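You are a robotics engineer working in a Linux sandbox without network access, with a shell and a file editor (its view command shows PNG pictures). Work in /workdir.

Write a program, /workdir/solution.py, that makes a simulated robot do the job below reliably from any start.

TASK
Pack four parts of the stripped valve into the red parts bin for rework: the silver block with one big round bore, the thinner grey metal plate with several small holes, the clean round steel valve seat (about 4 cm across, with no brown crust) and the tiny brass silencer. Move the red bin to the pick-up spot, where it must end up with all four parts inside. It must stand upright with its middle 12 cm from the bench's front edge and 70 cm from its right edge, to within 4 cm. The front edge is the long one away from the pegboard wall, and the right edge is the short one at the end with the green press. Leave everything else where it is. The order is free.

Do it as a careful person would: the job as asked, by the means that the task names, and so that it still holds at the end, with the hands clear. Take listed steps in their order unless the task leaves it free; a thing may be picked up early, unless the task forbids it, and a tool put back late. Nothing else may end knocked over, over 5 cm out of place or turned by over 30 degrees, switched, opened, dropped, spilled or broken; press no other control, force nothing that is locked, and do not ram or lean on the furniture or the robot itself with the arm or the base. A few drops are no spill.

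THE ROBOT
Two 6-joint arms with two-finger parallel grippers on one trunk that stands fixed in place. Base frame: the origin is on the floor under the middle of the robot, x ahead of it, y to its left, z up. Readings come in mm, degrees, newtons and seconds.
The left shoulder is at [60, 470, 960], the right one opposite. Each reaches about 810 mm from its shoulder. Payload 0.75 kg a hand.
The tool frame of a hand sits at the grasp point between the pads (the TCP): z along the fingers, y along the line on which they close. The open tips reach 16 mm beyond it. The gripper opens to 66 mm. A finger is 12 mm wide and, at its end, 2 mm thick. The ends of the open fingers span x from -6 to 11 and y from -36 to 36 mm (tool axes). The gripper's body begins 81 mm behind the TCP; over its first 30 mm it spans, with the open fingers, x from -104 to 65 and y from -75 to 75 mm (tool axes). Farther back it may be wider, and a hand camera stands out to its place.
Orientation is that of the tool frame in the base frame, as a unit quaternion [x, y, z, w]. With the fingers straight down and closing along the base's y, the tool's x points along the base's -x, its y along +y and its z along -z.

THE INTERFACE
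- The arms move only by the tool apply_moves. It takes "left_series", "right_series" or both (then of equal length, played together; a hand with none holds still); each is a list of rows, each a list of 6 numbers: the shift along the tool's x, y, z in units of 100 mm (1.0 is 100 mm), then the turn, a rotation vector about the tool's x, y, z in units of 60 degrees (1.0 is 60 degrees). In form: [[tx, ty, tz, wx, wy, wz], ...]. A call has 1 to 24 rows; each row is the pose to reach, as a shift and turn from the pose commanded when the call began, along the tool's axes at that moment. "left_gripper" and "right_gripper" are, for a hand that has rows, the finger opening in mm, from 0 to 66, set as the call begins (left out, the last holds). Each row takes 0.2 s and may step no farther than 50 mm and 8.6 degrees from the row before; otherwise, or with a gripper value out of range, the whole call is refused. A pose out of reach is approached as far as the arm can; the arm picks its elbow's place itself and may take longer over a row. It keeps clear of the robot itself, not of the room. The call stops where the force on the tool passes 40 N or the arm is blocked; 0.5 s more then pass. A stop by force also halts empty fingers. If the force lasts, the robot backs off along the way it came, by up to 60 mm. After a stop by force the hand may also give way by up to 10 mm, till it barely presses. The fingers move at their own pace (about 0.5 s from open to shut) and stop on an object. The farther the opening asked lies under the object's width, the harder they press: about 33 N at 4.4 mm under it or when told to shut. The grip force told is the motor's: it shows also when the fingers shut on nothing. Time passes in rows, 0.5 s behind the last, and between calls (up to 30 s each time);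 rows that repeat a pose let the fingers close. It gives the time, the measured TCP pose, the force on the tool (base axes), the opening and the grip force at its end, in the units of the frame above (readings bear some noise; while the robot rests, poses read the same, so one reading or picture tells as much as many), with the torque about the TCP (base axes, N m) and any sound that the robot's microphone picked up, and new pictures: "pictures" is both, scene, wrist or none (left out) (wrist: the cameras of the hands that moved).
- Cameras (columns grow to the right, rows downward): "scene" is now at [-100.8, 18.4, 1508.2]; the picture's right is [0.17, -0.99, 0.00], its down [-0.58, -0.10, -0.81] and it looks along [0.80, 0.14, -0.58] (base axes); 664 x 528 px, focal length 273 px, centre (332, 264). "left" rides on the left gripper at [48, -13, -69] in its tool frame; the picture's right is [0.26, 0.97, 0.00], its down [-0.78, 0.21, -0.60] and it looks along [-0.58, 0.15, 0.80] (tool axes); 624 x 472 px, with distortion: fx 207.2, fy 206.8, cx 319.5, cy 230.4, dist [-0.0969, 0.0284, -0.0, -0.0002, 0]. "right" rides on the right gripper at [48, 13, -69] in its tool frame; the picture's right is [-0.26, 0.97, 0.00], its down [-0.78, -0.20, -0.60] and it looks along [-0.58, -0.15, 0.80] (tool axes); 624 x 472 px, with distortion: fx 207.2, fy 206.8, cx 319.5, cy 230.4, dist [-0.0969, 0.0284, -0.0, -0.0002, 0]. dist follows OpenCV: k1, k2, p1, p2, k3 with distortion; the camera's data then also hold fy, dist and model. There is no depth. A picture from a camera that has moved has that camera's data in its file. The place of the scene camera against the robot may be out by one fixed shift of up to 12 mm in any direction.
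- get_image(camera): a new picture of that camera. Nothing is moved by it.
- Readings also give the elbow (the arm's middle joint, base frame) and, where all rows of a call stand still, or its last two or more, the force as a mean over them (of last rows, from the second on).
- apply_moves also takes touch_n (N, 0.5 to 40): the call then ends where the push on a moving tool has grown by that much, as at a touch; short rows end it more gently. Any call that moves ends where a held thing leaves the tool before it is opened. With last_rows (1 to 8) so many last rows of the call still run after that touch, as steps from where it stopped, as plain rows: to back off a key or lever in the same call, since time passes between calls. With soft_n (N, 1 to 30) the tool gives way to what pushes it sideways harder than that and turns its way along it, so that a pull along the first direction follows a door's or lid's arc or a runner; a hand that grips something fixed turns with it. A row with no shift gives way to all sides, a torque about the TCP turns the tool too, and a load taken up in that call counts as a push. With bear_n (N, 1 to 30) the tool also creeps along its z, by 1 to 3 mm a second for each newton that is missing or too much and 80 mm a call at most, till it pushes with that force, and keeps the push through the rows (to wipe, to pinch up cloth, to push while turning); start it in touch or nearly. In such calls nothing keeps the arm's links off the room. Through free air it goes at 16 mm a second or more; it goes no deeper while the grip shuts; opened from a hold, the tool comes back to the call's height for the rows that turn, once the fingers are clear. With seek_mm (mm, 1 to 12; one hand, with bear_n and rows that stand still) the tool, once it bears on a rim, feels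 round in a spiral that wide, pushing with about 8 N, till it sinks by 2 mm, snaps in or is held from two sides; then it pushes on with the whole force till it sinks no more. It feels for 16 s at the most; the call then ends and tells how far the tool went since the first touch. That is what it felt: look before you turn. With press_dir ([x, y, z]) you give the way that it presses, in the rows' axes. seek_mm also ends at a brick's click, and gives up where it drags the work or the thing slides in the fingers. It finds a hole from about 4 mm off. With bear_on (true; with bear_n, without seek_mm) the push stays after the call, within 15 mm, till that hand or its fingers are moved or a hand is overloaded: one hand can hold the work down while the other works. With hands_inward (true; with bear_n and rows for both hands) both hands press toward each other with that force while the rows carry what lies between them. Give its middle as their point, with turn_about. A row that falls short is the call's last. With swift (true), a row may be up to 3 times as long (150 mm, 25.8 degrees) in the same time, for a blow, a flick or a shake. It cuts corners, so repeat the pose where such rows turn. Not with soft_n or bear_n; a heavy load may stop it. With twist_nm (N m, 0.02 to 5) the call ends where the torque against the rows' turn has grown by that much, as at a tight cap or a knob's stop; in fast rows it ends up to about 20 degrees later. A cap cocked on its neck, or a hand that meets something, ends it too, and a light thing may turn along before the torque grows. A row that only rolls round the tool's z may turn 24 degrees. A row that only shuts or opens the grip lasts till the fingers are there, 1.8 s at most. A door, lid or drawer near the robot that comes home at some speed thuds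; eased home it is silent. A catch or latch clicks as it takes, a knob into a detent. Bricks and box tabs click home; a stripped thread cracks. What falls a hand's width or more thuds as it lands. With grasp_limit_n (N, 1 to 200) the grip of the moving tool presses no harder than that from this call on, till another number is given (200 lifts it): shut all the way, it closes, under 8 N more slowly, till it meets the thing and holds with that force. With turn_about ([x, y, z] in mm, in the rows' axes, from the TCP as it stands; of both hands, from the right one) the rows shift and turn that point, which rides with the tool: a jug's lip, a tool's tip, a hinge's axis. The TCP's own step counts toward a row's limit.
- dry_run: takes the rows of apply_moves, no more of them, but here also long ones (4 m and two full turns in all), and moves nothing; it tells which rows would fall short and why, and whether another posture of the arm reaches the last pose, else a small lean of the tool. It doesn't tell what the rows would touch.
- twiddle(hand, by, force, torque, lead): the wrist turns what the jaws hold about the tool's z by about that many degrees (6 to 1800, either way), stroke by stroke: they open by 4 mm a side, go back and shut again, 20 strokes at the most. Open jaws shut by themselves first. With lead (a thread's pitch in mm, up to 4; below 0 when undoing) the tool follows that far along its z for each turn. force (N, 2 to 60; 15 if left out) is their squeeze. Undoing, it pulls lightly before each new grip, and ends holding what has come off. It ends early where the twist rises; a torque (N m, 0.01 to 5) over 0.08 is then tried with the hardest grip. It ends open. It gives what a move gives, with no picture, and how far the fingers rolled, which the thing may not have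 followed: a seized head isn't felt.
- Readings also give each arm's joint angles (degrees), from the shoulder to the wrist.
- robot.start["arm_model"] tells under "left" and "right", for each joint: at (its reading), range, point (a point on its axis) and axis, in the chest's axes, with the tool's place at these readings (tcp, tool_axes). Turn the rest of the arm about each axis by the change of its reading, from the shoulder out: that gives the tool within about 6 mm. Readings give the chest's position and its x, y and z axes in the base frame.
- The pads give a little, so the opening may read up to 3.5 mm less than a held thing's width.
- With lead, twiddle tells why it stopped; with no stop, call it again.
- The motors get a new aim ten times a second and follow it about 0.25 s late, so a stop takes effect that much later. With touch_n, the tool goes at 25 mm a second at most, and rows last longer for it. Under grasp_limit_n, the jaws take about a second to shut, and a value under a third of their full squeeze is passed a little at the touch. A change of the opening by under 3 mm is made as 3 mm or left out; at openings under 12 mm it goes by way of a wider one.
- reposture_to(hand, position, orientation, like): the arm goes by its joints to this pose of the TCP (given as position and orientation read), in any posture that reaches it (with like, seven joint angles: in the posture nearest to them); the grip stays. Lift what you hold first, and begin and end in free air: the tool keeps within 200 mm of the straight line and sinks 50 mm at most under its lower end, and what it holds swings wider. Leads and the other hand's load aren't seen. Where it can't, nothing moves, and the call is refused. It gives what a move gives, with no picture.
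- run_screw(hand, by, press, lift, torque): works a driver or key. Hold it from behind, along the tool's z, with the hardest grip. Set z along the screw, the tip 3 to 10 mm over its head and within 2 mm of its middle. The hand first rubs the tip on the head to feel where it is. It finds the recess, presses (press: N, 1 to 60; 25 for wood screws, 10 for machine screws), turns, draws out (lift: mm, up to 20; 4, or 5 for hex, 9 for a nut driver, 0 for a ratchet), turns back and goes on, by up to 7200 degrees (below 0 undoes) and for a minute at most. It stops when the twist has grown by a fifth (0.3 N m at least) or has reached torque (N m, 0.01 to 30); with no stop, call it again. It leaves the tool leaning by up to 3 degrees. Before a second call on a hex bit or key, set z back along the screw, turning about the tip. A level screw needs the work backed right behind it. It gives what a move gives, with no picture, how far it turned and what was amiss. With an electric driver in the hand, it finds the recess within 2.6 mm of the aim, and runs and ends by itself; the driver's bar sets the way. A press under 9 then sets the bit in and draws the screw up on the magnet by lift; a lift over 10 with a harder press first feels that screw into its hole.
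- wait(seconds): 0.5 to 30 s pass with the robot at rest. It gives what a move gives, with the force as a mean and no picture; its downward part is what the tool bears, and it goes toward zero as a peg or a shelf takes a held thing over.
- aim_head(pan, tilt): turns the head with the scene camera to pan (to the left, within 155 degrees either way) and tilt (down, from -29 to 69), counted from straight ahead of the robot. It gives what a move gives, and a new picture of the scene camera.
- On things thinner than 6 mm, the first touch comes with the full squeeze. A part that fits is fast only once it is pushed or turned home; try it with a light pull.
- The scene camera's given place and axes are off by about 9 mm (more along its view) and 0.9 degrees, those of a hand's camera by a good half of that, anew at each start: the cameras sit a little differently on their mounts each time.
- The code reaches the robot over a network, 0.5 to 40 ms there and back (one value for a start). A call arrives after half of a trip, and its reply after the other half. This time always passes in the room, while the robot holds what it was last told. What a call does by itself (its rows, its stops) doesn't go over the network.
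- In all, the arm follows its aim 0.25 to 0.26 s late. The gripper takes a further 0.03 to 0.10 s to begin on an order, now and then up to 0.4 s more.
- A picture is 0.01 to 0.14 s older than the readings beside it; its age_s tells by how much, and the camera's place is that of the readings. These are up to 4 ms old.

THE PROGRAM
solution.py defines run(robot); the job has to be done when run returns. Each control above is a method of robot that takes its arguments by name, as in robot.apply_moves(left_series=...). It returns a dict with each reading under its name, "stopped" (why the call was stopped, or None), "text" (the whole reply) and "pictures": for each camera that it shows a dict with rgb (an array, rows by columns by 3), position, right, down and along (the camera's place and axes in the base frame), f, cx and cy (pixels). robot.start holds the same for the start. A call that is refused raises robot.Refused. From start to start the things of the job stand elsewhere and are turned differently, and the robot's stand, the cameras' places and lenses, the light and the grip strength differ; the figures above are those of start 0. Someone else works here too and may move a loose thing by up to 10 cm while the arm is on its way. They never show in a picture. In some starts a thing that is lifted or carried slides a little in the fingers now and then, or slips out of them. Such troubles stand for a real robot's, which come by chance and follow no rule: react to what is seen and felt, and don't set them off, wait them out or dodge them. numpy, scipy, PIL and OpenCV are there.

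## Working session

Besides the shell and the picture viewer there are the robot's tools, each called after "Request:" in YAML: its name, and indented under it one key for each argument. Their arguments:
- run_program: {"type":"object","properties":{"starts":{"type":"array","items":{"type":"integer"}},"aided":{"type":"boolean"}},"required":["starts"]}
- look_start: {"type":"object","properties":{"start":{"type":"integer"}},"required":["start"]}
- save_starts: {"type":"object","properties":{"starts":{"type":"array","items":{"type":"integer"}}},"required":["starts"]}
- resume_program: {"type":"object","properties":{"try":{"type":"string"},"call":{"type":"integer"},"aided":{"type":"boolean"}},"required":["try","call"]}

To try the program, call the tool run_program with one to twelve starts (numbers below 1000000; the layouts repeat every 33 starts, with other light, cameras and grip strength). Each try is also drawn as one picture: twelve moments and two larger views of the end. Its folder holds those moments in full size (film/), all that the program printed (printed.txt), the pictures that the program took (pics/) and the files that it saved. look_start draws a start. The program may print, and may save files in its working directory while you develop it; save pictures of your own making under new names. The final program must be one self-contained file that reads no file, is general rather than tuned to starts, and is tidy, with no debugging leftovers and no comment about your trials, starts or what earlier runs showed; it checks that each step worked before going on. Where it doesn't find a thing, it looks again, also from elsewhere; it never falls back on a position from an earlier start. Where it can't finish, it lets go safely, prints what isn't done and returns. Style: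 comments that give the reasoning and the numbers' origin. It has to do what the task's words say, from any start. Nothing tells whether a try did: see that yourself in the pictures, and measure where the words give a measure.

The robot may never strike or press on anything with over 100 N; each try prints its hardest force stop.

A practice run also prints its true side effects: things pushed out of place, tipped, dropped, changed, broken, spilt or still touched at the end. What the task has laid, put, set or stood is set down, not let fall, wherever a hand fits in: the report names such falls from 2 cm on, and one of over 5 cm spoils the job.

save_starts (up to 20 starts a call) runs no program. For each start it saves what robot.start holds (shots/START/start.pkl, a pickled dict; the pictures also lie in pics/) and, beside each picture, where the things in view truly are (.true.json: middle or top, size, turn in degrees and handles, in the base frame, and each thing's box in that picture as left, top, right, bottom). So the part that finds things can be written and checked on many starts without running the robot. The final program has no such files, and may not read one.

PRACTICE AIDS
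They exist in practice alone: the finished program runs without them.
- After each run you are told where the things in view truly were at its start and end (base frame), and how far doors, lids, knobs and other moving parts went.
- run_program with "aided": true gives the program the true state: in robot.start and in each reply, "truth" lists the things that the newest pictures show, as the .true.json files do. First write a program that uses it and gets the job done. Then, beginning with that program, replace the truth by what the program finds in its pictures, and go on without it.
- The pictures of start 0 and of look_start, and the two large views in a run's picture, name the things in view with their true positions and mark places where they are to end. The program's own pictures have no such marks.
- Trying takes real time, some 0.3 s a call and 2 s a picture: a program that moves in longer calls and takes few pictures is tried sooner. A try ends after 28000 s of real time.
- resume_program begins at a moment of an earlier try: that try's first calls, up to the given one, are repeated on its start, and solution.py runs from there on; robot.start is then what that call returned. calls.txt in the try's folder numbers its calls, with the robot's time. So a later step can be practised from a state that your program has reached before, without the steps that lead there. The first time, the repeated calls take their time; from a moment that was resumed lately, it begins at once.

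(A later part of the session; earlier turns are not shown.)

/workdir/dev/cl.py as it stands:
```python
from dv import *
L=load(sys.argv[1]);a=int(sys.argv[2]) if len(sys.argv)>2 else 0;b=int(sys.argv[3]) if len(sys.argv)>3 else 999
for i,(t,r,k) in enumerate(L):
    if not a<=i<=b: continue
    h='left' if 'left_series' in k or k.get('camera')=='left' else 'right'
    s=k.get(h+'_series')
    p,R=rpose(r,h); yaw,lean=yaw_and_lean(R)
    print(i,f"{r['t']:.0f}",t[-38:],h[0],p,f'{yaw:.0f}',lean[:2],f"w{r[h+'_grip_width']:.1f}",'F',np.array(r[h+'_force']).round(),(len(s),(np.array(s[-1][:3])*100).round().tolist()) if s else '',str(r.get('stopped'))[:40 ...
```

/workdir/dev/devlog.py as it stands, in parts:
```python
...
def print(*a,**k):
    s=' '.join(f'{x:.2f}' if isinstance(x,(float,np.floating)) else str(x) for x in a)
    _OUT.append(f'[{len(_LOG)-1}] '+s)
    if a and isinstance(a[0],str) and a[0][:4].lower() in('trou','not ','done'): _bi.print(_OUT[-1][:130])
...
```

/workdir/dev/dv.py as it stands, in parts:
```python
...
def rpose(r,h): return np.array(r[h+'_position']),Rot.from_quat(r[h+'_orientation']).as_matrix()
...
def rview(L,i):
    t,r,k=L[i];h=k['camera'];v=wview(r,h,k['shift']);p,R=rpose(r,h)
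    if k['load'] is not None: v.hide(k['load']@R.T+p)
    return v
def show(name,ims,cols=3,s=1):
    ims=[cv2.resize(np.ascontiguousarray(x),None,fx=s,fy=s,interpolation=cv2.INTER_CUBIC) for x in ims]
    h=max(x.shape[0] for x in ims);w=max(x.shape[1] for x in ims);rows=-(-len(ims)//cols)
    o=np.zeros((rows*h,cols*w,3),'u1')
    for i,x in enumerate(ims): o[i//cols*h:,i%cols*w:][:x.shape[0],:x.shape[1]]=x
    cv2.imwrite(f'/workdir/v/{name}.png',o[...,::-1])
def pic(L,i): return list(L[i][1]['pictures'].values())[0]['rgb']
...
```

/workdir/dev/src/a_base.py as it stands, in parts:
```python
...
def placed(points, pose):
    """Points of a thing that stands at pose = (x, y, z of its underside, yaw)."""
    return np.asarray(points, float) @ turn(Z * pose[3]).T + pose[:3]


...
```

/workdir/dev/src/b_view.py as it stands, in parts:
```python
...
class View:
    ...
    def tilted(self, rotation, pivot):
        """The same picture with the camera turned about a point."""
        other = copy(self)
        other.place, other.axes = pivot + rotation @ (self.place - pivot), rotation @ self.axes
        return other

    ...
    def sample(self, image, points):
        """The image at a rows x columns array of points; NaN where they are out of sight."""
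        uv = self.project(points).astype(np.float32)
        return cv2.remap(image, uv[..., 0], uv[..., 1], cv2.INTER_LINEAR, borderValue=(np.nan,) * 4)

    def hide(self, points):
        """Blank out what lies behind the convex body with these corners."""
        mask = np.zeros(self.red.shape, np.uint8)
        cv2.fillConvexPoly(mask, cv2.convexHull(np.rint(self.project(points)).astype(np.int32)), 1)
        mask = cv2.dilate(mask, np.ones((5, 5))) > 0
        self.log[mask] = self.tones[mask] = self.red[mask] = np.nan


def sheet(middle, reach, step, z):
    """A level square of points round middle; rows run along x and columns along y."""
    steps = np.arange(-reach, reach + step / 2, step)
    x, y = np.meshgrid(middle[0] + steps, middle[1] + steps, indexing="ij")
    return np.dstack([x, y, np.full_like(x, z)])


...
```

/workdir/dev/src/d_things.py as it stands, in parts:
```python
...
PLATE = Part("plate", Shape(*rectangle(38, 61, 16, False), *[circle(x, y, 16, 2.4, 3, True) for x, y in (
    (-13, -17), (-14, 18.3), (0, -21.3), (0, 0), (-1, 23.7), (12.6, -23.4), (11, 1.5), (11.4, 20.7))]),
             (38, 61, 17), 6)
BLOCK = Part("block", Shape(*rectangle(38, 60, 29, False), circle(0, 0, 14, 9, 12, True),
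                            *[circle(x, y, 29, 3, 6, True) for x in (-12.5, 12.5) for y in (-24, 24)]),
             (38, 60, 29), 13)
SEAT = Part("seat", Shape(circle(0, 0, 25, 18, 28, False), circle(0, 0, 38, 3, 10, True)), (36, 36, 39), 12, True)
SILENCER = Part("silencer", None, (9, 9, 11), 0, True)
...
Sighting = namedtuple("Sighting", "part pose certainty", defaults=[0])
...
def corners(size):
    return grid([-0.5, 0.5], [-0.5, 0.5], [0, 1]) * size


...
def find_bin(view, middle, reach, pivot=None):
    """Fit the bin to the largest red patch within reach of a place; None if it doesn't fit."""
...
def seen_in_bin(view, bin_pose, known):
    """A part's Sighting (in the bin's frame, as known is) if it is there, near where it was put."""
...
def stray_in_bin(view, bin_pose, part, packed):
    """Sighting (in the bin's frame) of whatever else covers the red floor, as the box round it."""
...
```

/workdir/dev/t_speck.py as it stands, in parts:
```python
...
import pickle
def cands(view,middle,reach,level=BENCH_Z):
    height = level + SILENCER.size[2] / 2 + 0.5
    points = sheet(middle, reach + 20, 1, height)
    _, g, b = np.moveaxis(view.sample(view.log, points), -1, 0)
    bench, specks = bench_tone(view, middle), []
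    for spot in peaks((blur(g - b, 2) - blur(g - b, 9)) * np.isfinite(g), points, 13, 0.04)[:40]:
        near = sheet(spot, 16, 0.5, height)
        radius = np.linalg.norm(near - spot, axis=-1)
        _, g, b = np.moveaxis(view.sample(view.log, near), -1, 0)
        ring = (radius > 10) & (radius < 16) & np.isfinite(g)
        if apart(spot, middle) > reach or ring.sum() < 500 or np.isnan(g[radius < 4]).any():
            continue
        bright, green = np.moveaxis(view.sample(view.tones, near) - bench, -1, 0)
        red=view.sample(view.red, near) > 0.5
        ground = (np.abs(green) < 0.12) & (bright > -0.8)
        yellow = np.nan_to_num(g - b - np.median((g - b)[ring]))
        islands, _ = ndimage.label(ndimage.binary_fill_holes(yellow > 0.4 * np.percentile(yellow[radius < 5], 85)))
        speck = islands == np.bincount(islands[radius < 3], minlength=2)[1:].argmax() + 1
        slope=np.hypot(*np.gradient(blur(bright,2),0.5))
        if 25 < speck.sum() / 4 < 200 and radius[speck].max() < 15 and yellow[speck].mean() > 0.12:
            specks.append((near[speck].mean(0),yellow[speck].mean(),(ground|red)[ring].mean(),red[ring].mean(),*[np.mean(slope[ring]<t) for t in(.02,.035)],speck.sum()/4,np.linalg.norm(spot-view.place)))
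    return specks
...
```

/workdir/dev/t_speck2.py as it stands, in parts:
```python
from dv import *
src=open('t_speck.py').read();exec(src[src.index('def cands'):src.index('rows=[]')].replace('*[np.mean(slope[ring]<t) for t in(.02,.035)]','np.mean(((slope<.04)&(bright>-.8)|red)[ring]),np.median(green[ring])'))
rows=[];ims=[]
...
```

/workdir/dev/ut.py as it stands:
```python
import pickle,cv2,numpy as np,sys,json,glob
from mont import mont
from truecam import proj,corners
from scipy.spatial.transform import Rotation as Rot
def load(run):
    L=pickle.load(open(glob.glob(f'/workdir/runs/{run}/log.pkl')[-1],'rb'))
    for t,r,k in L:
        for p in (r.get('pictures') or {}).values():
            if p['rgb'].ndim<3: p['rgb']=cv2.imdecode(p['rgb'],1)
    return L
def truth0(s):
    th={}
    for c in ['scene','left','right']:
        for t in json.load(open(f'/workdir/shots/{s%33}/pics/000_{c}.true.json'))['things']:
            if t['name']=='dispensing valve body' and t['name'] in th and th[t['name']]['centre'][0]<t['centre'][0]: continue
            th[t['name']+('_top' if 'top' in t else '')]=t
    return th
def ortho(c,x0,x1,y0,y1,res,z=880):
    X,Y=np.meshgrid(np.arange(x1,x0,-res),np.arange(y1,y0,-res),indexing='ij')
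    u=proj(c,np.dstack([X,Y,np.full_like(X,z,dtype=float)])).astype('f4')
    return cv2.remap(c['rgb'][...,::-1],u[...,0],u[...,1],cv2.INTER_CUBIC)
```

Request:
run_program:
  starts: [2,3,6,7,8,10]
  aided: true

```text
start 2: the program ran to its end; ended at 583 s after 467 calls; force stops 0; side effects: none; picture: runs/016_start2/film.png
truly, at the start (base frame, mm): valve seat middle [456.0, 121.0, 899.0], turned -92.0 degrees; rework bin top [393.0, -7.0, 884.0], turned 6.0 degrees; brass silencer middle [454.0, -130.0, 886.0], turned 18.0 degrees; cylinder block middle [304.0, 171.0, 894.0], turned 173.0 degrees; manifold plate middle [391.0, 348.0, 888.0], turned 163.0 degrees; rework bin middle [393.0, -7.0, 920.0], turned 6.0 degrees; workbench top top [580.0, 100.0, 880.0], turned -90.0 degrees; dust cap middle [555.0, -205.0, 948.0], turned -86.0 degrees; dispensing valve body middle [554.0, -205.0, 916.0], turned -86.0 degrees; gland nut middle [603.0, 214.0, 891.0], turned to 0.0 degrees (shut 0.0, open 360.0); coil connector middle [609.0, 237.0, 891.0], turned -88.0 degrees; grease brush middle [600.0, 335.0, 883.0], turned 2.0 degrees; dust cap middle [650.0, -210.0, 948.0], turned -97.0 degrees; solenoid valve middle [665.0, 233.0, 891.0], turned -88.0 degrees
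truly, at the end (base frame, mm): valve seat middle [358.0, -212.0, 903.0], turned -71.0 degrees; rework bin top [362.0, -256.0, 884.0], turned 8.0 degrees; cylinder block middle [343.0, -253.0, 898.0], turned 98.0 degrees; manifold plate middle [368.0, -297.0, 892.0], turned 100.0 degrees; rework bin middle [362.0, -256.0, 920.0], turned 8.0 degrees; workbench top top [580.0, 100.0, 880.0], turned -90.0 degrees; test record slip middle [325.0, -766.0, 881.0], its own corners [[275.0, -732.0, 880.0], [275.0, -800.0, 880.0], [375.0, -800.0, 880.0], [375.0, -732.0, 880.0]], 100% lying open; blue rag middle [379.0, -593.0, 881.0], its own corners [[241.0, -476.0, 881.0], [257.0, -714.0, 881.0], [500.0, -702.0, 881.0], [485.0, -464.0, 882.0]], 100% lying open; test record slip middle [329.0, -838.0, 881.0], its own corners [[279.0, -804.0, 880.0], [279.0, -872.0, 880.0], [379.0, -872.0, 880.0], [379.0, -804.0, 880.0]], 100% lying open; ink pad middle [435.0, -795.0, 886.0], turned -88.0 degrees; test record slip middle [325.0, -910.0, 881.0], its own corners [[275.0, -876.0, 880.0], [275.0, -944.0, 881.0], [375.0, -944.0, 880.0], [375.0, -876.0, 880.0]], 100% lying open; rubber stamp middle [440.0, -895.0, 918.0], turned -90.0 degrees; stem guide block middle [545.0, -730.0, 895.0], turned -82.0 degrees; bronze bush middle [540.0, -815.0, 912.0], slid to 0.0 (shut 0.0, open 10.0); solenoid coil middle [540.0, 575.0, 895.0], turned -80.0 degrees; stem guide block middle [540.0, -815.0, 895.0], turned -96.0 degrees
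truly, parts that move: gland nut turns from 0 (shut) to 360 (open) degrees: 0 at the start, 0 to 0 on the way, 0 at the end; vice jaw slides from 0 (shut) to 80 (open) mm: 0 at the start, 0 to 0 on the way, 0 at the end; parts scale tare button slides from 0 (shut) to 2 (open) mm: -0 at the start, -0 to -0 on the way, -0 at the end; bronze bush slides from 0 (shut) to 10 (open) mm: 0 at the start, 0 to 0 on the way, 0 at the end; coil tester switch turns from -25 (shut) to 25 (open) degrees: -25 at the start, -25 to -25 on the way, -25 at the end; measure button slides from 0 (shut) to 3 (open) mm: -0 at the start, -0 to -0 on the way, -0 at the end; vice screw bar turns from 0 (shut) to 200 (open) degrees: 0 at the start, 0 to 0 on the way, 0 at the end; clamp pad slides from 0 (shut) to 3 (open) mm: -0 at the start, -0 to -0 on the way, -0 at the end
[49] trouble: the bin does not keep with the hand
[467] done ['silencer', 'plate', 'block', 'seat']

start 3: the program ran to its end; ended at 776 s after 610 calls; force stops 0; side effects: none; picture: runs/016_start3/film.png
truly, at the start (base frame, mm): valve seat middle [464.0, 106.0, 899.0], turned 93.0 degrees; rework bin top [486.0, -3.0, 884.0], turned -97.0 degrees; cylinder block middle [503.0, 164.0, 894.0], turned 93.0 degrees; manifold plate middle [452.0, 305.0, 888.0], turned 10.0 degrees; rework bin middle [486.0, -3.0, 920.0], turned -97.0 degrees; workbench top top [630.0, 100.0, 880.0], turned -90.0 degrees; dust cap middle [605.0, -205.0, 948.0], turned -86.0 degrees; dispensing valve body middle [604.0, -205.0, 916.0], turned -86.0 degrees
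truly, at the end (base frame, mm): valve seat middle [454.0, -243.0, 906.0], turned 28.0 degrees; rework bin top [411.0, -245.0, 884.0], turned -93.0 degrees; cylinder block middle [417.0, -230.0, 898.0], turned 176.0 degrees; manifold plate middle [369.0, -245.0, 892.0], turned 2.0 degrees; rework bin middle [411.0, -245.0, 920.0], turned -93.0 degrees; workbench top top [630.0, 100.0, 880.0], turned -90.0 degrees; test record slip middle [375.0, -766.0, 881.0], its own corners [[325.0, -732.0, 880.0], [325.0, -800.0, 880.0], [425.0, -800.0, 880.0], [425.0, -732.0, 880.0]], 100% lying open; test record slip middle [379.0, -838.0, 881.0], its own corners [[329.0, -804.0, 880.0], [329.0, -872.0, 880.0], [429.0, -872.0, 880.0], [429.0, -804.0, 880.0]], 100% lying open; vice jaw middle [310.0, 960.0, 950.0], slid to 0.0 (shut 0.0, open 80.0); blue rag middle [429.0, -593.0, 881.0], its own corners [[291.0, -476.0, 881.0], [307.0, -714.0, 881.0], [550.0, -702.0, 881.0], [535.0, -465.0, 882.0]], 100% lying open; test record slip middle [375.0, -910.0, 881.0], its own corners [[325.0, -876.0, 880.0], [325.0, -944.0, 881.0], [425.0, -944.0, 880.0], [425.0, -876.0, 880.0]], 100% lying open; ink pad middle [485.0, -795.0, 886.0], turned -88.0 degrees; rubber stamp middle [490.0, -895.0, 918.0], turned -90.0 degrees
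truly, parts that move: vice jaw slides from 0 (shut) to 80 (open) mm: 0 at the start, 0 to 0 on the way, 0 at the end; coil tester switch turns from -25 (shut) to 25 (open) degrees: -25 at the start, -25 to -25 on the way, -25 at the end; gland nut turns from 0 (shut) to 360 (open) degrees: 0 at the start, 0 to 0 on the way, 0 at the end; measure button slides from 0 (shut) to 3 (open) mm: -0 at the start, -0 to -0 on the way, -0 at the end; gauge lifting lever turns from 0 (shut) to 48 (open) degrees: -0 at the start, -0 to -0 on the way, -0 at the end; clamp pad slides from 0 (shut) to 3 (open) mm: -0 at the start, -0 to -0 on the way, -0 at the end; clamp bar turns from -3 (shut) to 90 (open) degrees: 82 at the start, 82 to 82 on the way, 82 at the end; toggle clamp turns from 0 (shut) to 95 (open) degrees: 95 at the start, 95 to 95 on the way, 95 at the end
[79] trouble: the silencer is no longer under the hand
[92] trouble: the silencer is no longer under the hand
[104] trouble: the silencer is no longer under the hand
[113] trouble: the silencer is no longer under the hand
[189] trouble: stopped in row 4 (right hand): the held thing left the tool; the commanded pose is now the measured one
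[438] trouble: the seat is no longer under the hand
[610] done ['silencer', 'plate', 'block', 'seat']

start 6: the program ran to its end; ended at 557 s after 450 calls; force stops 0; side effects: none; picture: runs/016_start6/film.png
truly, at the start (base frame, mm): valve seat middle [426.0, 71.0, 899.0], turned -155.0 degrees; rework bin top [426.0, -63.0, 884.0], turned 96.0 degrees; cylinder block middle [299.0, 56.0, 894.0], turned -84.0 degrees; manifold plate middle [362.0, 300.0, 888.0], turned -27.0 degrees; rework bin middle [426.0, -63.0, 920.0], turned 96.0 degrees; workbench top top [580.0, 50.0, 880.0], turned -90.0 degrees; dust cap middle [555.0, -255.0, 948.0], turned -86.0 degrees; dispensing valve body middle [554.0, -255.0, 916.0], turned -86.0 degrees; dust cap middle [650.0, -260.0, 948.0], turned -97.0 degrees; gland nut middle [603.0, 164.0, 891.0], turned to 0.0 degrees (shut 0.0, open 360.0); dispensing valve body middle [649.0, -260.0, 916.0], turned -97.0 degrees; coil connector middle [609.0, 187.0, 891.0], turned -88.0 degrees
truly, at the end (base frame, mm): valve seat middle [315.0, -300.0, 903.0], turned -50.0 degrees; rework bin top [358.0, -298.0, 884.0], turned 99.0 degrees; cylinder block middle [356.0, -320.0, 898.0], turned 7.0 degrees; manifold plate middle [397.0, -294.0, 892.0], turned 10.0 degrees; rework bin middle [358.0, -298.0, 920.0], turned 99.0 degrees; workbench top top [580.0, 50.0, 880.0], turned -90.0 degrees; test record slip middle [325.0, -816.0, 881.0], its own corners [[275.0, -782.0, 880.0], [275.0, -850.0, 880.0], [375.0, -850.0, 880.0], [375.0, -782.0, 880.0]], 100% lying open; blue rag middle [379.0, -643.0, 881.0], its own corners [[241.0, -526.0, 881.0], [257.0, -764.0, 881.0], [500.0, -752.0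, 881.0], [485.0, -514.0, 882.0]], 100% lying open; test record slip middle [329.0, -888.0, 881.0], its own corners [[279.0, -854.0, 880.0], [279.0, -922.0, 880.0], [379.0, -922.0, 880.0], [379.0, -854.0, 880.0]], 100% lying open; ink pad middle [435.0, -845.0, 886.0], turned -88.0 degrees; test record slip middle [325.0, -960.0, 881.0], its own corners [[275.0, -926.0, 880.0], [275.0, -994.0, 881.0], [375.0, -994.0, 880.0], [375.0, -926.0, 880.0]], 100% lying open; rubber stamp middle [440.0, -945.0, 918.0], turned -90.0 degrees; stem guide block middle [545.0, -780.0, 895.0], turned -82.0 degrees; cross screwdriver middle [555.0, -620.0, 895.0], turned 86.0 degrees; solenoid coil middle [540.0, 525.0, 895.0], turned -80.0 degrees
truly, parts that move: gland nut turns from 0 (shut) to 360 (open) degrees: 0 at the start, 0 to 0 on the way, 0 at the end; vice jaw slides from 0 (shut) to 80 (open) mm: 0 at the start, 0 to 0 on the way, 0 at the end; bronze bush slides from 0 (shut) to 10 (open) mm: 0 at the start, 0 to 0 on the way, 0 at the end; parts scale tare button slides from 0 (shut) to 2 (open) mm: -0 at the start, -0 to -0 on the way, -0 at the end; measure button slides from 0 (shut) to 3 (open) mm: -0 at the start, -0 to -0 on the way, -0 at the end; gauge lifting lever turns from 0 (shut) to 48 (open) degrees: -0 at the start, -0 to -0 on the way, -0 at the end; coil tester switch turns from -25 (shut) to 25 (open) degrees: -25 at the start, -25 to -25 on the way, -25 at the end; clamp pad slides from 0 (shut) to 3 (open) mm: -0 at the start, -0 to -0 on the way, -0 at the end
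[198] trouble: there is no room for the fingers round the plate
[450] done ['silencer', 'plate', 'block', 'seat']

start 7: the program ran to its end; ended at 503 s after 409 calls; force stops 0; side effects: none; picture: runs/016_start7/film.png
truly, at the start (base frame, mm): valve seat middle [377.0, 91.0, 899.0], turned 159.0 degrees; rework bin top [371.0, -71.0, 884.0], turned -40.0 degrees; cylinder block middle [376.0, 170.0, 894.0], turned -29.0 degrees; manifold plate middle [459.0, 175.0, 888.0], turned 163.0 degrees; rework bin middle [371.0, -71.0, 920.0], turned -40.0 degrees; workbench top top [580.0, 50.0, 880.0], turned -90.0 degrees; dust cap middle [555.0, -255.0, 948.0], turned -86.0 degrees; dispensing valve body middle [554.0, -255.0, 916.0], turned -86.0 degrees; dust cap middle [650.0, -260.0, 948.0], turned -97.0 degrees; gland nut middle [603.0, 164.0, 891.0], turned to 0.0 degrees (shut 0.0, open 360.0); dispensing valve body middle [649.0, -260.0, 916.0], turned -97.0 degrees; coil connector middle [609.0, 187.0, 891.0], turned -88.0 degrees
truly, at the end (base frame, mm): valve seat middle [391.0, -259.0, 903.0], turned 139.0 degrees; rework bin top [361.0, -292.0, 884.0], turned -42.0 degrees; cylinder block middle [350.0, -274.0, 898.0], turned -132.0 degrees; manifold plate middle [334.0, -323.0, 892.0], turned 50.0 degrees; rework bin middle [361.0, -292.0, 920.0], turned -42.0 degrees; workbench top top [580.0, 50.0, 880.0], turned -90.0 degrees; blue rag middle [379.0, -643.0, 881.0], its own corners [[241.0, -526.0, 881.0], [257.0, -764.0, 881.0], [500.0, -752.0, 881.0], [485.0, -515.0, 882.0]], 100% lying open; test record slip middle [325.0, -816.0, 881.0], its own corners [[275.0, -782.0, 880.0], [275.0, -850.0, 880.0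], [375.0, -850.0, 880.0], [375.0, -782.0, 880.0]], 100% lying open; test record slip middle [329.0, -888.0, 881.0], its own corners [[279.0, -854.0, 880.0], [279.0, -922.0, 880.0], [379.0, -922.0, 880.0], [379.0, -854.0, 880.0]], 100% lying open; ink pad middle [435.0, -845.0, 886.0], turned -88.0 degrees; test record slip middle [325.0, -960.0, 881.0], its own corners [[275.0, -926.0, 880.0], [275.0, -994.0, 881.0], [375.0, -994.0, 880.0], [375.0, -926.0, 880.0]], 100% lying open; parts scale tare button middle [529.0, 655.0, 899.0], slid to -0.0 (shut 0.0, open 2.0); rubber stamp middle [440.0, -945.0, 918.0], turned -90.0 degrees; stem guide block middle [545.0, -780.0, 895.0], turned -82.0 degrees; cross screwdriver middle [555.0, -620.0, 895.0], turned 86.0 degrees; bronze bush middle [540.0, -865.0, 912.0], slid to 0.0 (shut 0.0, open 10.0)
truly, parts that move: gland nut turns from 0 (shut) to 360 (open) degrees: 0 at the start, 0 to 0 on the way, 0 at the end; vice jaw slides from 0 (shut) to 80 (open) mm: 0 at the start, 0 to 0 on the way, 0 at the end; bronze bush slides from 0 (shut) to 10 (open) mm: 0 at the start, 0 to 0 on the way, 0 at the end; parts scale tare button slides from 0 (shut) to 2 (open) mm: -0 at the start, -0 to -0 on the way, -0 at the end; coil tester switch turns from -25 (shut) to 25 (open) degrees: -25 at the start, -25 to -25 on the way, -25 at the end; vice screw bar turns from 0 (shut) to 200 (open) degrees: 0 at the start, 0 to 0 on the way, 0 at the end; clamp pad slides from 0 (shut) to 3 (open) mm: -0 at the start, -0 to -0 on the way, -0 at the end; clamp bar turns from -3 (shut) to 90 (open) degrees: 82 at the start, 82 to 82 on the way, 82 at the end
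[409] done ['silencer', 'plate', 'block', 'seat']

start 8: the program ran to its end; ended at 565 s after 481 calls; force stops 0; side effects: none; picture: runs/016_start8/film.png
truly, at the start (base frame, mm): valve seat middle [422.0, 49.0, 899.0], turned -167.0 degrees; rework bin top [326.0, -168.0, 884.0], turned 160.0 degrees; cylinder block middle [255.0, 167.0, 894.0], turned -30.0 degrees; manifold plate middle [368.0, 165.0, 888.0], turned 11.0 degrees; rework bin middle [326.0, -168.0, 920.0], turned 160.0 degrees; workbench top top [530.0, 50.0, 880.0], turned -90.0 degrees; dust cap middle [505.0, -255.0, 948.0], turned -86.0 degrees; dispensing valve body middle [504.0, -255.0, 916.0], turned -86.0 degrees; dust cap middle [600.0, -260.0, 948.0], turned -97.0 degrees; gland nut middle [553.0, 164.0, 891.0], turned to 0.0 degrees (shut 0.0, open 360.0); dispensing valve body middle [599.0, -260.0, 916.0], turned -97.0 degrees; coil connector middle [559.0, 187.0, 891.0], turned -88.0 degrees; hex key middle [495.0, -420.0, 881.0], turned -85.0 degrees; solenoid valve middle [615.0, 183.0, 891.0], turned -88.0 degrees; grease brush middle [550.0, 285.0, 883.0], turned 2.0 degrees; piston middle [631.0, 71.0, 894.0], turned 96.0 degrees
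truly, at the end (base frame, mm): valve seat middle [322.0, -333.0, 903.0], turned 20.0 degrees; cylinder block middle [350.0, -295.0, 898.0], turned -100.0 degrees; manifold plate middle [341.0, -243.0, 892.0], turned -94.0 degrees; rework bin middle [334.0, -288.0, 920.0], turned 168.0 degrees; workbench top top [530.0, 50.0, 880.0], turned -90.0 degrees; blue rag middle [329.0, -643.0, 881.0], its own corners [[191.0, -526.0, 881.0], [207.0, -764.0, 881.0], [450.0, -752.0, 881.0], [435.0, -514.0, 882.0]], 100% lying open; test record slip middle [275.0, -816.0, 881.0], its own corners [[225.0, -782.0, 880.0], [225.0, -850.0, 880.0], [325.0, -850.0, 880.0], [325.0, -782.0, 880.0]], 100% lying open; test record slip middle [279.0, -888.0, 881.0], its own corners [[229.0, -854.0, 880.0], [229.0, -922.0, 880.0], [329.0, -922.0, 880.0], [329.0, -854.0, 880.0]], 100% lying open; ink pad middle [385.0, -845.0, 886.0], turned -88.0 degrees; test record slip middle [275.0, -960.0, 881.0], its own corners [[225.0, -926.0, 880.0], [225.0, -994.0, 881.0], [325.0, -994.0, 880.0], [325.0, -926.0, 880.0]], 100% lying open; rubber stamp middle [390.0, -945.0, 918.0], turned -90.0 degrees; solenoid coil middle [490.0, 525.0, 895.0], turned -80.0 degrees; stem guide block middle [495.0, -780.0, 895.0], turned -82.0 degrees; cross screwdriver middle [505.0, -620.0, 895.0], turned 86.0 degrees; stem guide block middle [490.0, -865.0, 895.0], turned -96.0 degrees; parts scale middle [565.0, 710.0, 889.0], turned -90.0 degrees
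truly, parts that move: gland nut turns from 0 (shut) to 360 (open) degrees: 0 at the start, 0 to 0 on the way, 0 at the end; vice jaw slides from 0 (shut) to 80 (open) mm: 0 at the start, 0 to 0 on the way, 0 at the end; clamp pad slides from 0 (shut) to 3 (open) mm: -0 at the start, -0 to -0 on the way, -0 at the end; coil tester switch turns from -25 (shut) to 25 (open) degrees: -25 at the start, -25 to -25 on the way, -25 at the end; bronze bush slides from 0 (shut) to 10 (open) mm: 0 at the start, 0 to 0 on the way, 0 at the end; parts scale tare button slides from 0 (shut) to 2 (open) mm: -0 at the start, -0 to -0 on the way, -0 at the end; measure button slides from 0 (shut) to 3 (open) mm: -0 at the start, -0 to -0 on the way, -0 at the end; clamp bar turns from -3 (shut) to 90 (open) degrees: 82 at the start, 82 to 82 on the way, 82 at the end
[481] done ['silencer', 'plate', 'block', 'seat']

start 10: the program ran to its end; ended at 538 s after 441 calls; force stops 0; side effects: none; picture: runs/016_start10/film.png
truly, at the start (base frame, mm): valve seat middle [450.0, 150.0, 899.0], turned -149.0 degrees; rework bin top [350.0, -70.0, 884.0], turned 77.0 degrees; cylinder block middle [229.0, 149.0, 894.0], turned -175.0 degrees; manifold plate middle [424.0, 215.0, 888.0], turned 83.0 degrees; rework bin middle [350.0, -70.0, 920.0], turned 77.0 degrees; workbench top top [530.0, 100.0, 880.0], turned -90.0 degrees; dust cap middle [505.0, -205.0, 948.0], turned -86.0 degrees; dispensing valve body middle [504.0, -205.0, 916.0], turned -86.0 degrees; dust cap middle [600.0, -210.0, 948.0], turned -97.0 degrees; gland nut middle [553.0, 214.0, 891.0], turned to 0.0 degrees (shut 0.0, open 360.0); coil connector middle [559.0, 237.0, 891.0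], turned -88.0 degrees; dispensing valve body middle [599.0, -210.0, 916.0], turned -97.0 degrees; piston middle [631.0, 121.0, 894.0], turned 96.0 degrees; hex key middle [495.0, -370.0, 881.0], turned -85.0 degrees; solenoid valve middle [615.0, 233.0, 891.0], turned -88.0 degrees
truly, at the end (base frame, mm): valve seat middle [271.0, -238.0, 903.0], turned -71.0 degrees; rework bin top [313.0, -253.0, 884.0], turned 78.0 degrees; cylinder block middle [306.0, -270.0, 898.0], turned 169.0 degrees; manifold plate middle [355.0, -262.0, 892.0], turned -11.0 degrees; rework bin middle [313.0, -253.0, 920.0], turned 78.0 degrees; workbench top top [530.0, 100.0, 880.0], turned -90.0 degrees; test record slip middle [275.0, -766.0, 881.0], its own corners [[225.0, -732.0, 880.0], [225.0, -800.0, 880.0], [325.0, -800.0, 880.0], [325.0, -732.0, 880.0]], 100% lying open; blue rag middle [329.0, -593.0, 881.0], its own corners [[191.0, -476.0, 881.0], [207.0, -714.0, 881.0], [450.0, -702.0, 881.0], [435.0, -464.0, 882.0]], 100% lying open; test record slip middle [279.0, -838.0, 881.0], its own corners [[229.0, -804.0, 880.0], [229.0, -872.0, 880.0], [329.0, -872.0, 880.0], [329.0, -804.0, 880.0]], 100% lying open; ink pad middle [385.0, -795.0, 886.0], turned -88.0 degrees; test record slip middle [275.0, -910.0, 881.0], its own corners [[225.0, -876.0, 880.0], [225.0, -944.0, 881.0], [325.0, -944.0, 880.0], [325.0, -876.0, 880.0]], 100% lying open; rubber stamp middle [390.0, -895.0, 918.0], turned -90.0 degrees; stem guide block middle [495.0, -730.0, 895.0], turned -82.0 degrees; solenoid coil middle [490.0, 575.0, 895.0], turned -80.0 degrees; bronze bush middle [490.0, -815.0, 912.0], slid to 0.0 (shut 0.0, open 10.0); stem guide block middle [490.0, -815.0, 895.0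], turned -96.0 degrees
truly, parts that move: gland nut turns from 0 (shut) to 360 (open) degrees: 0 at the start, 0 to 0 on the way, 0 at the end; vice jaw slides from 0 (shut) to 80 (open) mm: 0 at the start, 0 to 0 on the way, 0 at the end; parts scale tare button slides from 0 (shut) to 2 (open) mm: -0 at the start, -0 to -0 on the way, -0 at the end; coil tester switch turns from -25 (shut) to 25 (open) degrees: -25 at the start, -25 to -25 on the way, -25 at the end; bronze bush slides from 0 (shut) to 10 (open) mm: 0 at the start, 0 to 0 on the way, 0 at the end; clamp pad slides from 0 (shut) to 3 (open) mm: -0 at the start, -0 to -0 on the way, -0 at the end; vice screw bar turns from 0 (shut) to 200 (open) degrees: 0 at the start, 0 to 0 on the way, 0 at the end; tester power switch turns from -25 (shut) to 25 (open) degrees: -25 at the start, -25 to -25 on the way, -25 at the end
[441] done ['silencer', 'plate', 'block', 'seat']
```

```bash
cd /workdir/dev; cat > fin.py <<'E'
from dv import *
ims=[]
for d in sorted(glob.glob(f'/workdir/runs/{sys.argv[1]}*/log.pkl'),key=lambda d:(d[:17],int(d.split('start')[1].split('/')[0]))):
    run=d.split('/')[-2];L=load(run)
    i=[i for i,x in enumerate(L) if x[0].endswith('inspect_bin/view_of/look')][-1]
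    v=rview(L,i);b=L[i][2]['bin'];im=np.nan_to_num(v.sample(v.rgb,placed(sheet((0,0),95,.6,20),b)))[38:-38].astype('u1').copy()
    cv2.putText(im,run.split('start')[1],(3,20),0,.7,(0,255,0),2);ims.append(im)
show('a',ims,6)
E
python fin.py 016; cd ../runs; sed -n 1,6p 016_start2/out.txt | cut -c1-150; sed -n '5,36p' 016_start3/out.txt | cut -c1-150; grep -A32 -B3 '^.438' 016_start3/out.txt | cut -c1-130 | tail -34;  grep -B3 -A3 'no room' 016_start6/out.txt | cut -c1-150
```

```text
[29] bin check [-1.6  2.4 -0.6 -0.3] 0.04
[43] bin carry 0.11 2.30
[49] trouble: the bin does not keep with the hand
[57] bin check [ 1.8  1.6 -0.9  0.5] 0.04
[72] bin carry 0.00 2.30
[75] bin carry 0.00 2.30
[71] fetch silencer (9, 9, 11) [ 485.7 -172.6  880.     0. ] 0.56
[76] sight silencer [ 6.  -3.9  0.   0. ] 0.31
[79] sight silencer None None
[79] trouble: the silencer is no longer under the hand
[83] fetch silencer (9, 9, 11) [ 485.9 -172.9  880.     0. ] 0.50
[88] sight silencer [ 5.9 -3.9  0.   0. ] 0.34
[92] sight silencer None None
[92] trouble: the silencer is no longer under the hand
[96] fetch silencer (9, 9, 11) [ 486.  -172.9  880.     0. ] 0.51
[101] sight silencer [ 5.5 -4.   0.   0. ] 0.32
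[104] sight silencer None None
[104] trouble: the silencer is no longer under the hand
[108] fetch silencer (9, 9, 11) [ 485.8 -172.5  880.     0. ] 0.51
[113] sight silencer None None
[113] trouble: the silencer is no longer under the hand
[117] fetch silencer (9, 9, 11) [ 485.6 -172.4  880.     0. ] 0.51
[122] sight silencer [ 6.2 -3.8  0.   0. ] 0.34
[125] sight silencer [ 6.2 -2.8  0.   0. ] 0.51
[135] sight silencer [ 0.2 -0.6  0.   0. ] 0.55
[135] off [ 1.1 -0.9 -0. ]
[136] width 8.40
[141] pack [30.  4.  4. 90.] [-1.2 -2.  -1.4 -1.2] 0.03 [-2.3 -3.7  0. ]
[161] short 1.22 [1.2 1.3 1.2]
[167] packed {'silencer': array([  26.9,    6.1,    4. , -264.8])}
[174] bin check [ 0.6 -0.1  0.4 -0.9] 0.03
[189] trouble: stopped in row 4 (right hand): the held thing left the tool; the commanded pose is now the measured one
[197] bin check [ 0.8  1.  -0.1 -0.9] 0.03
[211] bin carry 0.01 2.50
[214] bin carry 0.01 2.50
[217] bin carry 0.01 2.50
[235] fetch plate (38, 61, 17) [451.2 310.1 877.3 371.8] 0.99
[240] sight plate [ 0.7 -4.9  0.8  0.2] 0.99
[426] packed {'silencer': array([  31.8,    0.7,    4. , -267.7]), 'plate': array([   1.5,  -39.7,    4. , -265.3]), 'block': arra
[431] fetch seat (36, 36, 39) [465.1 111.1 877.    0. ] 0.92
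[435] sight seat [-0.4 -2.   2.6  0. ] 1.00
[438] sight seat [-2.4 10.6 11.5  0. ] 0.02
[438] trouble: the seat is no longer under the hand
[444] fetch seat (36, 36, 39) [408.   94.9 875.6   0. ] 1.00
[448] sight seat [-0.2 -1.4  4.4  0. ] 1.00
[450] sight seat [ 0.5 -0.8 -0.   0. ] 0.96
[461] sight seat [ 1.7 -2.3 -1.2  0. ] 0.85
[461] off [-3.6 -0.5  2.3]
[462] width 35.30
[478] fetch seat (36, 36, 39) [352.6 -11.9 873.2   0. ] 0.99
[483] sight seat [ 6.1 -0.3  0.6  0. ] 0.93
[486] sight seat [ 2.8 -0.4  3.   0. ] 0.95
[500] sight seat [ 3.2 -0.9  1.9  0. ] 0.85
[500] off [-0.9 -4.8 -3. ]
[501] width 35.30
[508] slid [ 1.3 -2.3 -3.2] -87.48 0.67
[508] pack [  3.  48.   4. 180.] [-0.1  0.4 -0.7 -0.6] 0.02 [-0.8 -3.6  0. ]
[528] short 2.56 [0.6 0.8 2.6]
[534] packed {'silencer': array([  32.4,    1.3,    4. , -267.7]), 'plate': array([   2.1,  -39.4,    4. , -265.1]), 'block': arra
[610] bin at [107.2 708.9]
[610] done ['silencer', 'plate', 'block', 'seat']
[610] bench [ 299.6 -951.6  880.     0. ] (array([ -1.1,   4.3, -13.8]), array([-0.3,  0. , -0.2])) cams [4.2 2.8 1.6] 0.86 [-3.9 
[179] off [-0.3  0.7 -1.1]
[180] width 37.90
[198] fetch plate (38, 61, 17) [298.9   6.9 881.3 297.6] 0.97
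[198] trouble: there is no room for the fingers round the plate
[200] fetch plate (38, 61, 17) [298.1   6.7 879.4 297.4] 0.99
[205] sight plate [  3.4  -2.7  -0.8 359.6] 0.97
[207] sight plate [ 1.3 -1.   0.9 -0.2] 1.00
```

View /workdir/v/a.png

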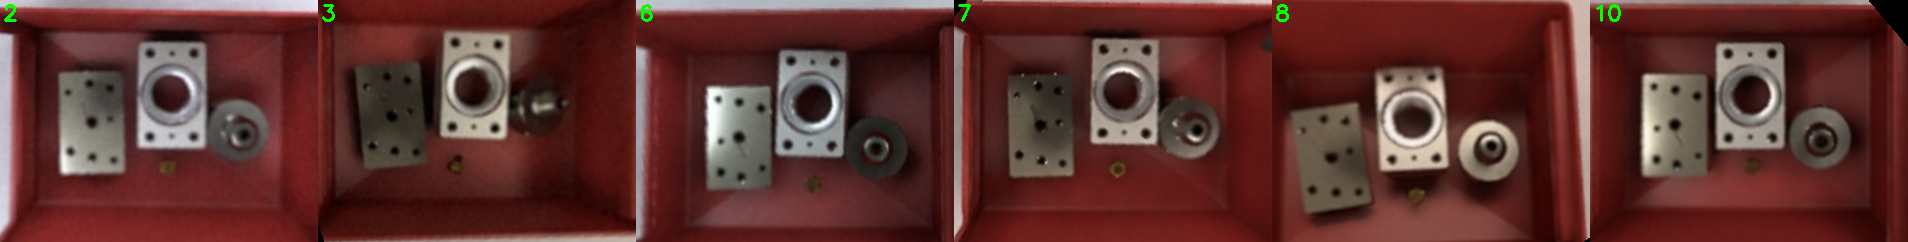

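```bash
cd /workdir/dev; python cl.py 016_start3 534 612 | grep -E 'look|head' | cut -c1-90; cat > t1.py <<'E'
from dv import *
src=open('t_speck.py').read();exec(src[src.index('def cands'):src.index('rows=[]')].replace('25 < speck.sum() / 4 < 200 and radius[speck].max() < 15 and yellow[speck].mean() > 0.12','1').replace('*[np.mean(slope[ring]<t) for t in(.02,.035)]','np.mean(bright[ring]>-.8),np.median(green[ring]),radius[speck].max()'))
ims=[]
for run,i in [('016_start3',76),('016_start3',79),('016_start3',113),('016_start3',125),('016_start6',198),('016_start2',43)]:
    L=load(run);v=rview(L,i);p,R=rpose(L[i][1],'right');mid=p+R[:,2]*(880-p[2])/R[2,2];ims.append(pic(L,i))
    if '3' in run[-1]:
      for c in cands(v,mid,30): print(run,i,c[0]-mid,' '.join('%.2f'%x for x in c[1:]))
show('a',ims,3,1)
E
python t1.py
```

```text
534 644 fetch/pack/inspect_bin/view_of/look r [ 401.4 -246.2 1079.5] 33 [-0.3  0.3] w66.0 
539 657 search/view_of/look l [ 452.4  169.1 1077. ] -38 [-1.5 -2.7] w65.7 F [ 6. -4.  5.]
541 658 search/view_of/look l [ 542.9  191.8 1068.2] -30 [-10.4 -17. ] w65.7 F [ 2. -2.  6
543 661 search/view_of/look l [ 463.1  318.  1076.9] -21 [-0.2 -0.2] w65.7 F [20. -8.  7.]
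545 663 search/view_of/look l [ 561.2  330.7 1079.6] -16 [ -3.3 -11.8] w65.7 F [-22.   5. 
547 666 search/view_of/look l [ 462.4  476.8 1078.8] 1 [-0.5  0.5] w65.7 F [19. -1.  6.]  
549 668 search/view_of/look l [ 574.1  478.7 1079.4] 1 [-0.1 -8.1] w65.7 F [-26.  -0. -13.
553 678 search/view_of/look r [ 464.  -321.5 1079.4] 20 [-0.4  0.5] w66.0 F [-16.  -7. -10
555 680 search/view_of/look r [ 450.7 -169.3 1078.8] 37 [ 1.9 -3.4] w66.0 F [-18. -14. -11
557 683 search/view_of/look r [ 562.  -332.8 1074.4] 15 [  3.8 -11.5] w66.0 F [-22.  -6.  
559 686 search/view_of/look r [ 540.8 -194.6 1068.4] 30 [  9.7 -17.3] w66.0 F [-13.  -8.  
561 689 search/view_of/look r [ 462.2 -481.8 1076.8] -2 [1.  0.3] w66.0 F [18.  0.  4.]  
563 694 search/view_of/look r [ 419.3  -52.2 1062. ] 49 [ 13.7 -13.6] w66.0 F [-16. -18. -
565 697 search/view_of/look r [ 570.6 -483.2 1074.7] -1 [ 1.2 -7.8] w66.0 F [-24.   2. -13
568 703 search/view_of/look r [ 521.2  -71.8 1043.4] 41 [ 20.8 -23.3] w66.0 F [13. 13.  3.
570 705 search/inspect_bin/view_of/look r [ 405.2 -250.8 1084.1] 32 [ 0.6 -0.5] w66.0 F [1
574 716 search/view_of/look l [ 342.5   69.1 1078.4] -55 [-2.9 -2.1] w65.7 F [-14.  21. -1
576 719 search/view_of/look l [ 459.3   95.7 1072.7] -43 [-11.1 -11.3] w65.7 F [-17.  15. 
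578 721 search/view_of/look l [ 347.8  218.5 1078.3] -41 [ 0.2 -0.1] w65.7 F [ 12. -13.   
580 724 search/view_of/look l [ 487.3  226.6 1079. ] -30 [-2.4 -3.3] w65.7 F [-22.  12. -1
582 726 search/view_of/look l [ 351.3  380.2 1082.3] -17 [-0.5  0.1] w65.7 F [13. -6.  4.]
584 728 search/view_of/look l [ 498.7  377.2 1079.1] -12 [-0.1  0. ] w65.7 F [-20.   4. -1
586 731 search/view_of/look l [ 348.3  540.4 1078.4] 13 [-0.3 -0.2] w65.7 F [14.  2.  7.] 
588 734 search/view_of/look l [ 501.   537.9 1078.8] 9 [0.1 0.1] w65.7 F [-20.  -3. -11.] 
592 742 search/view_of/look r [ 348.1 -261.  1079.6] 36 [-0.4  0.1] w66.0 F [-11.  -8.  -6
594 745 search/view_of/look r [ 501.7 -262.6 1078.8] 25 [0.  0.4] w66.0 F [-24. -10. -13.]
596 749 search/view_of/look r [ 347.7 -100.9 1080.2] 52 [-0.5 -0.4] w66.0 F [-13. -18. -11
598 751 search/view_of/look r [ 469.6 -129.4 1072.7] 40 [ 7.8 -9. ] w66.0 F [-18. -15.  -9
600 755 search/view_of/look r [ 346.7 -423.5 1082.5] 10 [ 0.9 -0. ] w66.0 F [12.  4.  5.] 
602 758 search/view_of/look r [ 502.9 -419.4 1076.6] 6 [-0.   0.3] w66.0 F [-19.  -2. -11.
604 761 search/view_of/look r [ 348.1 -582.5 1081.1] -21 [ 0.6 -0.6] w66.0 F [12. -4.  8.]
606 764 search/view_of/look r [ 501.3 -581.2 1075.9] -14 [-0.2  0.5] w66.0 F [-19.   5. -1
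608 768 search/inspect_bin/view_of/look r [ 404.4 -245.7 1079.4] 33 [-0.8 -0.2] w66.0 F [-
609 774 bin_from_head/use/park/travel/move r [ 200.6 -684.9 1142.7] -50 [ 1.6 -0.7] w66.0 
610 776 bin_from_head/head_view r [ 200.7 -685.  1142.9] -50 [ 1.5 -0.8] w66.0 F [ -3.   8
016_start3 76 [ 4.5 -4.5  6. ] 0.32 1.00 0.00 1.00 -0.01 6.04 59.00 163.72
016_start3 79 [ 4.5 -2.6  6. ] 0.53 1.00 0.00 1.00 -0.02 3.54 25.25 127.66
016_start3 113 [ 6.3 -4.4  6. ] 0.38 1.00 0.00 1.00 -0.01 2.92 19.75 164.18
016_start3 125 [ 3.6 -3.2  6. ] 0.50 1.00 0.00 1.00 -0.02 3.64 26.50 127.90
```

View /workdir/v/a.png

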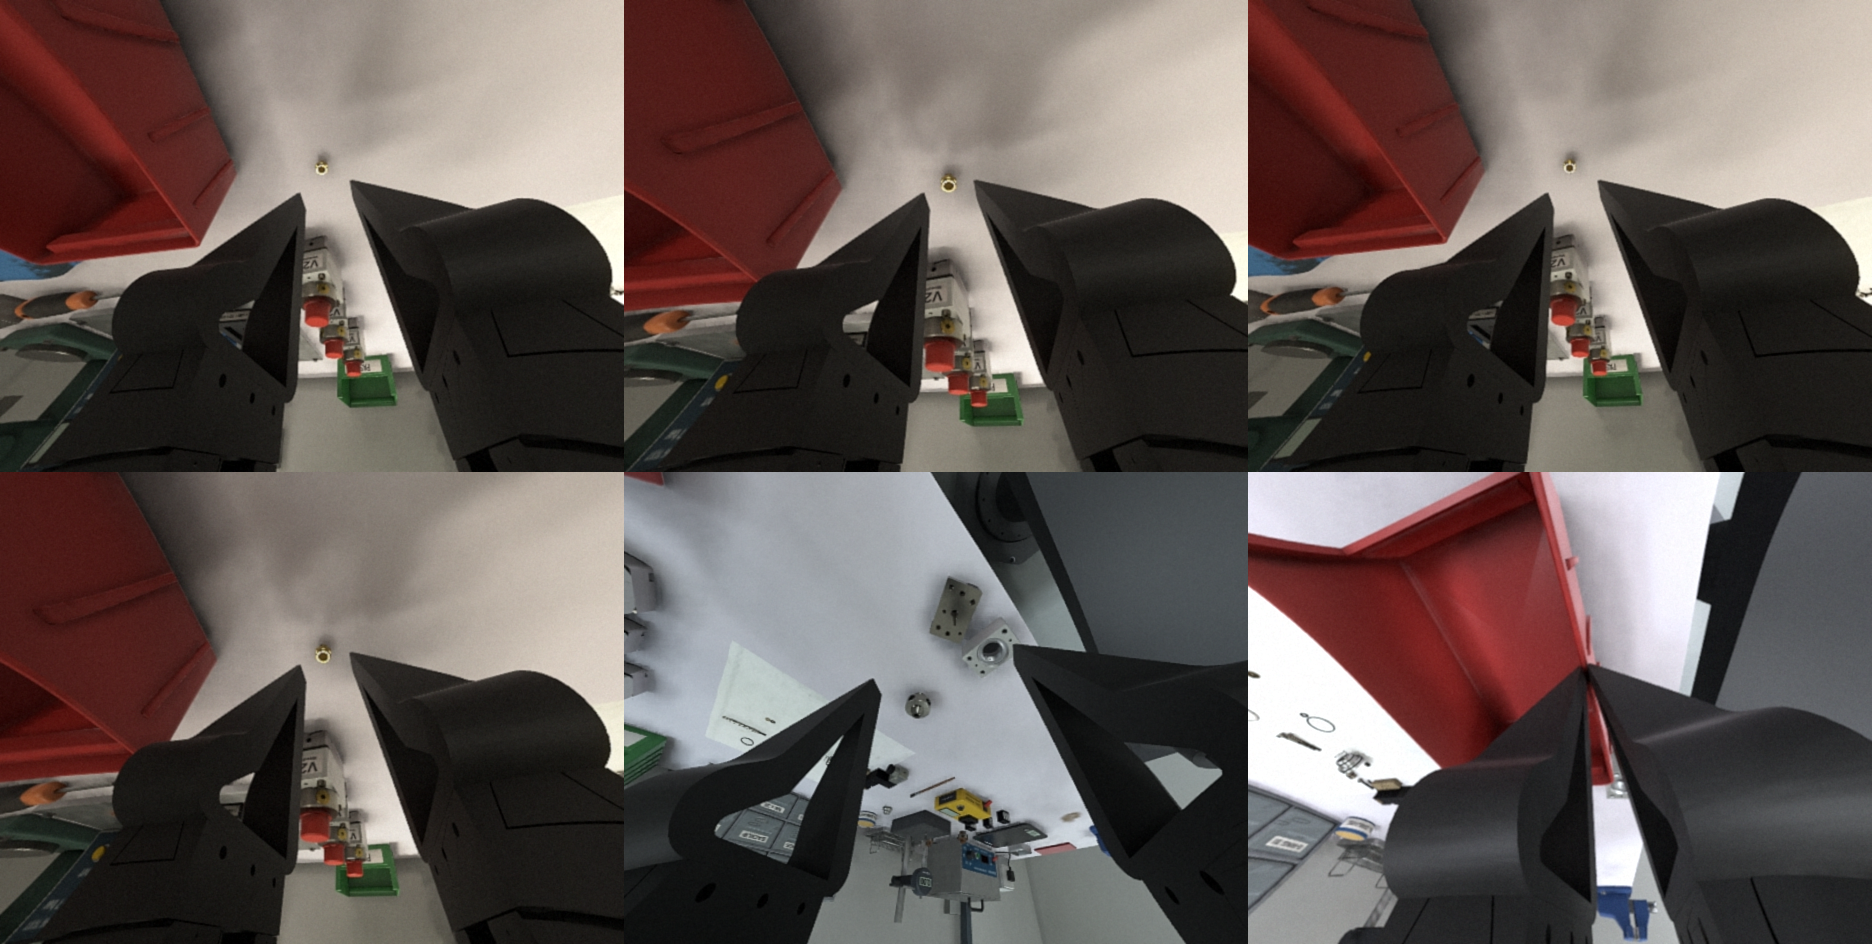

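```bash
cd /workdir/dev; python cl.py 016_start3 520 534 | cut -c1-130; cat > t1.py <<'E'
from dv import *
L=load('016_start3');ims=[]
for i in(508,534,570,608):
    v=rview(L,i);p,R=rpose(L[i][1],'right');ims.append(pic(L,i)[:300,130:500])
    if i==508: continue
    f=find_bin(v,L[i][2]['bin'],120,p);v=v.tilted(f.tilt,p)
    packed=[Sighting(SILENCER,np.array([32,1,4,0.])),Sighting(PLATE,np.array([2,-39.4,4,95])),Sighting(BLOCK,np.array([-17,6,4,90.]))]
    print(stray_in_bin(v,f.pose,SEAT,packed),seen_in_bin(v,f.pose,Sighting(SEAT,np.array([3,48,4,0.]))))
    for other, pose, _ in packed: v.hide(placed(placed(corners(np.add(other.size, 2)), pose), f.pose))
    r=v.sample(v.red,placed(sheet((0,0),90,.5,24),f.pose));ims.append(np.dstack([np.nan_to_num(r)*255,np.isnan(r)*255,0*np.nan_to_num(r)]).astype('u1'))
show('a',ims,4,1.2)
E
python t1.py
```

```text
520 629 fetch/pack/creep r [ 455.7 -249.   937.1] -3 [-0.  -0.1] w35.3 F [8. 6. 1.] (2, [0.0, 1.0, -2.0]) 
521 630 fetch/pack/creep r [ 453.7 -250.6  931.2] -3 [-0.1  0.1] w35.3 F [4. 3. 5.] (3, [1.0, -2.0, 12.0]) 
522 631 fetch/pack/creep r [ 454.  -250.5  926.6] -3 [ 0.1 -0.1] w35.3 F [3. 3. 5.] (2, [-0.0, 0.0, 5.0]) 
523 632 fetch/pack/creep r [ 454.1 -250.5  923.9] -3 [ 0.2 -0.3] w35.3 F [3. 1. 7.] (2, [1.0, 1.0, 5.0]) 
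524 633 fetch/pack/creep r [ 454.1 -250.9  918.9] -3 [-0.2  0.2] w35.3 F [-5. -4.  4.] (2, [0.0, 1.0, 5.0]) 
525 634 fetch/pack/creep r [ 456.1 -250.8  915.6] -3 [ 0.3 -0.5] w35.3 F [3. 3. 8.] (2, [-1.0, -2.0, 5.0]) 
526 634 fetch/pack/creep r [ 453.6 -249.   908.7] -3 [-0.3  0.2] w35.3 F [ 1. -1.  6.] (2, [2.0, 3.0, 5.0]) 
527 635 fetch/pack/creep r [ 455.4 -248.8  908.2] -3 [ 0.5 -0. ] w35.0 F [ 5.  3. 13.] (2, [-1.0, -2.0, 5.0]) 
528 636 fetch/pack/creep r [ 455.5 -248.8  908.2] -3 [ 0.3 -0.1] w35.0 F [-7. -3.  5.] (1, [0.0, 0.0, -4.0]) 
529 637 fetch/pack/let_go/grip r [ 454.9 -249.2  906.5] -3 [0.2 0.3] w41.9 F [-4. -2.  1.] (3, [0.0, 0.0, 0.0]) 
530 640 fetch/pack/let_go/move r [ 453.8 -250.8 1002.2] -3 [0.1 0.2] w41.9 F [-1. -0. -8.] (9, [-1.0, -0.0, -114.0]) 
531 641 k/inspect_bin/view_of/travel/rise/move r [ 454.9 -250.2 1030.8] -3 [0.1 0.1] w41.9 F [-2. -1. -7.] (3, [0.0, -0.0, -28.0])
532 643 h/pack/inspect_bin/view_of/travel/move r [ 403.3 -246.  1079.7] 33 [-0.1 -0. ] w41.9 F [16.  9.  5.] (7, [54.0, 1.0, -44.0
533 644 fetch/pack/inspect_bin/view_of/grip r [ 401.4 -246.2 1079.5] 33 [-0.3  0.3] w66.0 F [15.  9.  8.] (3, [0.0, 0.0, 0.0]) 
534 644 fetch/pack/inspect_bin/view_of/look r [ 401.4 -246.2 1079.5] 33 [-0.3  0.3] w66.0 F [15.  9.  8.]  
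None None
None None
Sighting(part=Part(name='seat', look=None, size=(23.0, 13.0, 38), tips=0, round=False), pose=array([-5.5, 46.5,  4. , 90. ]), certainty=0) None
```

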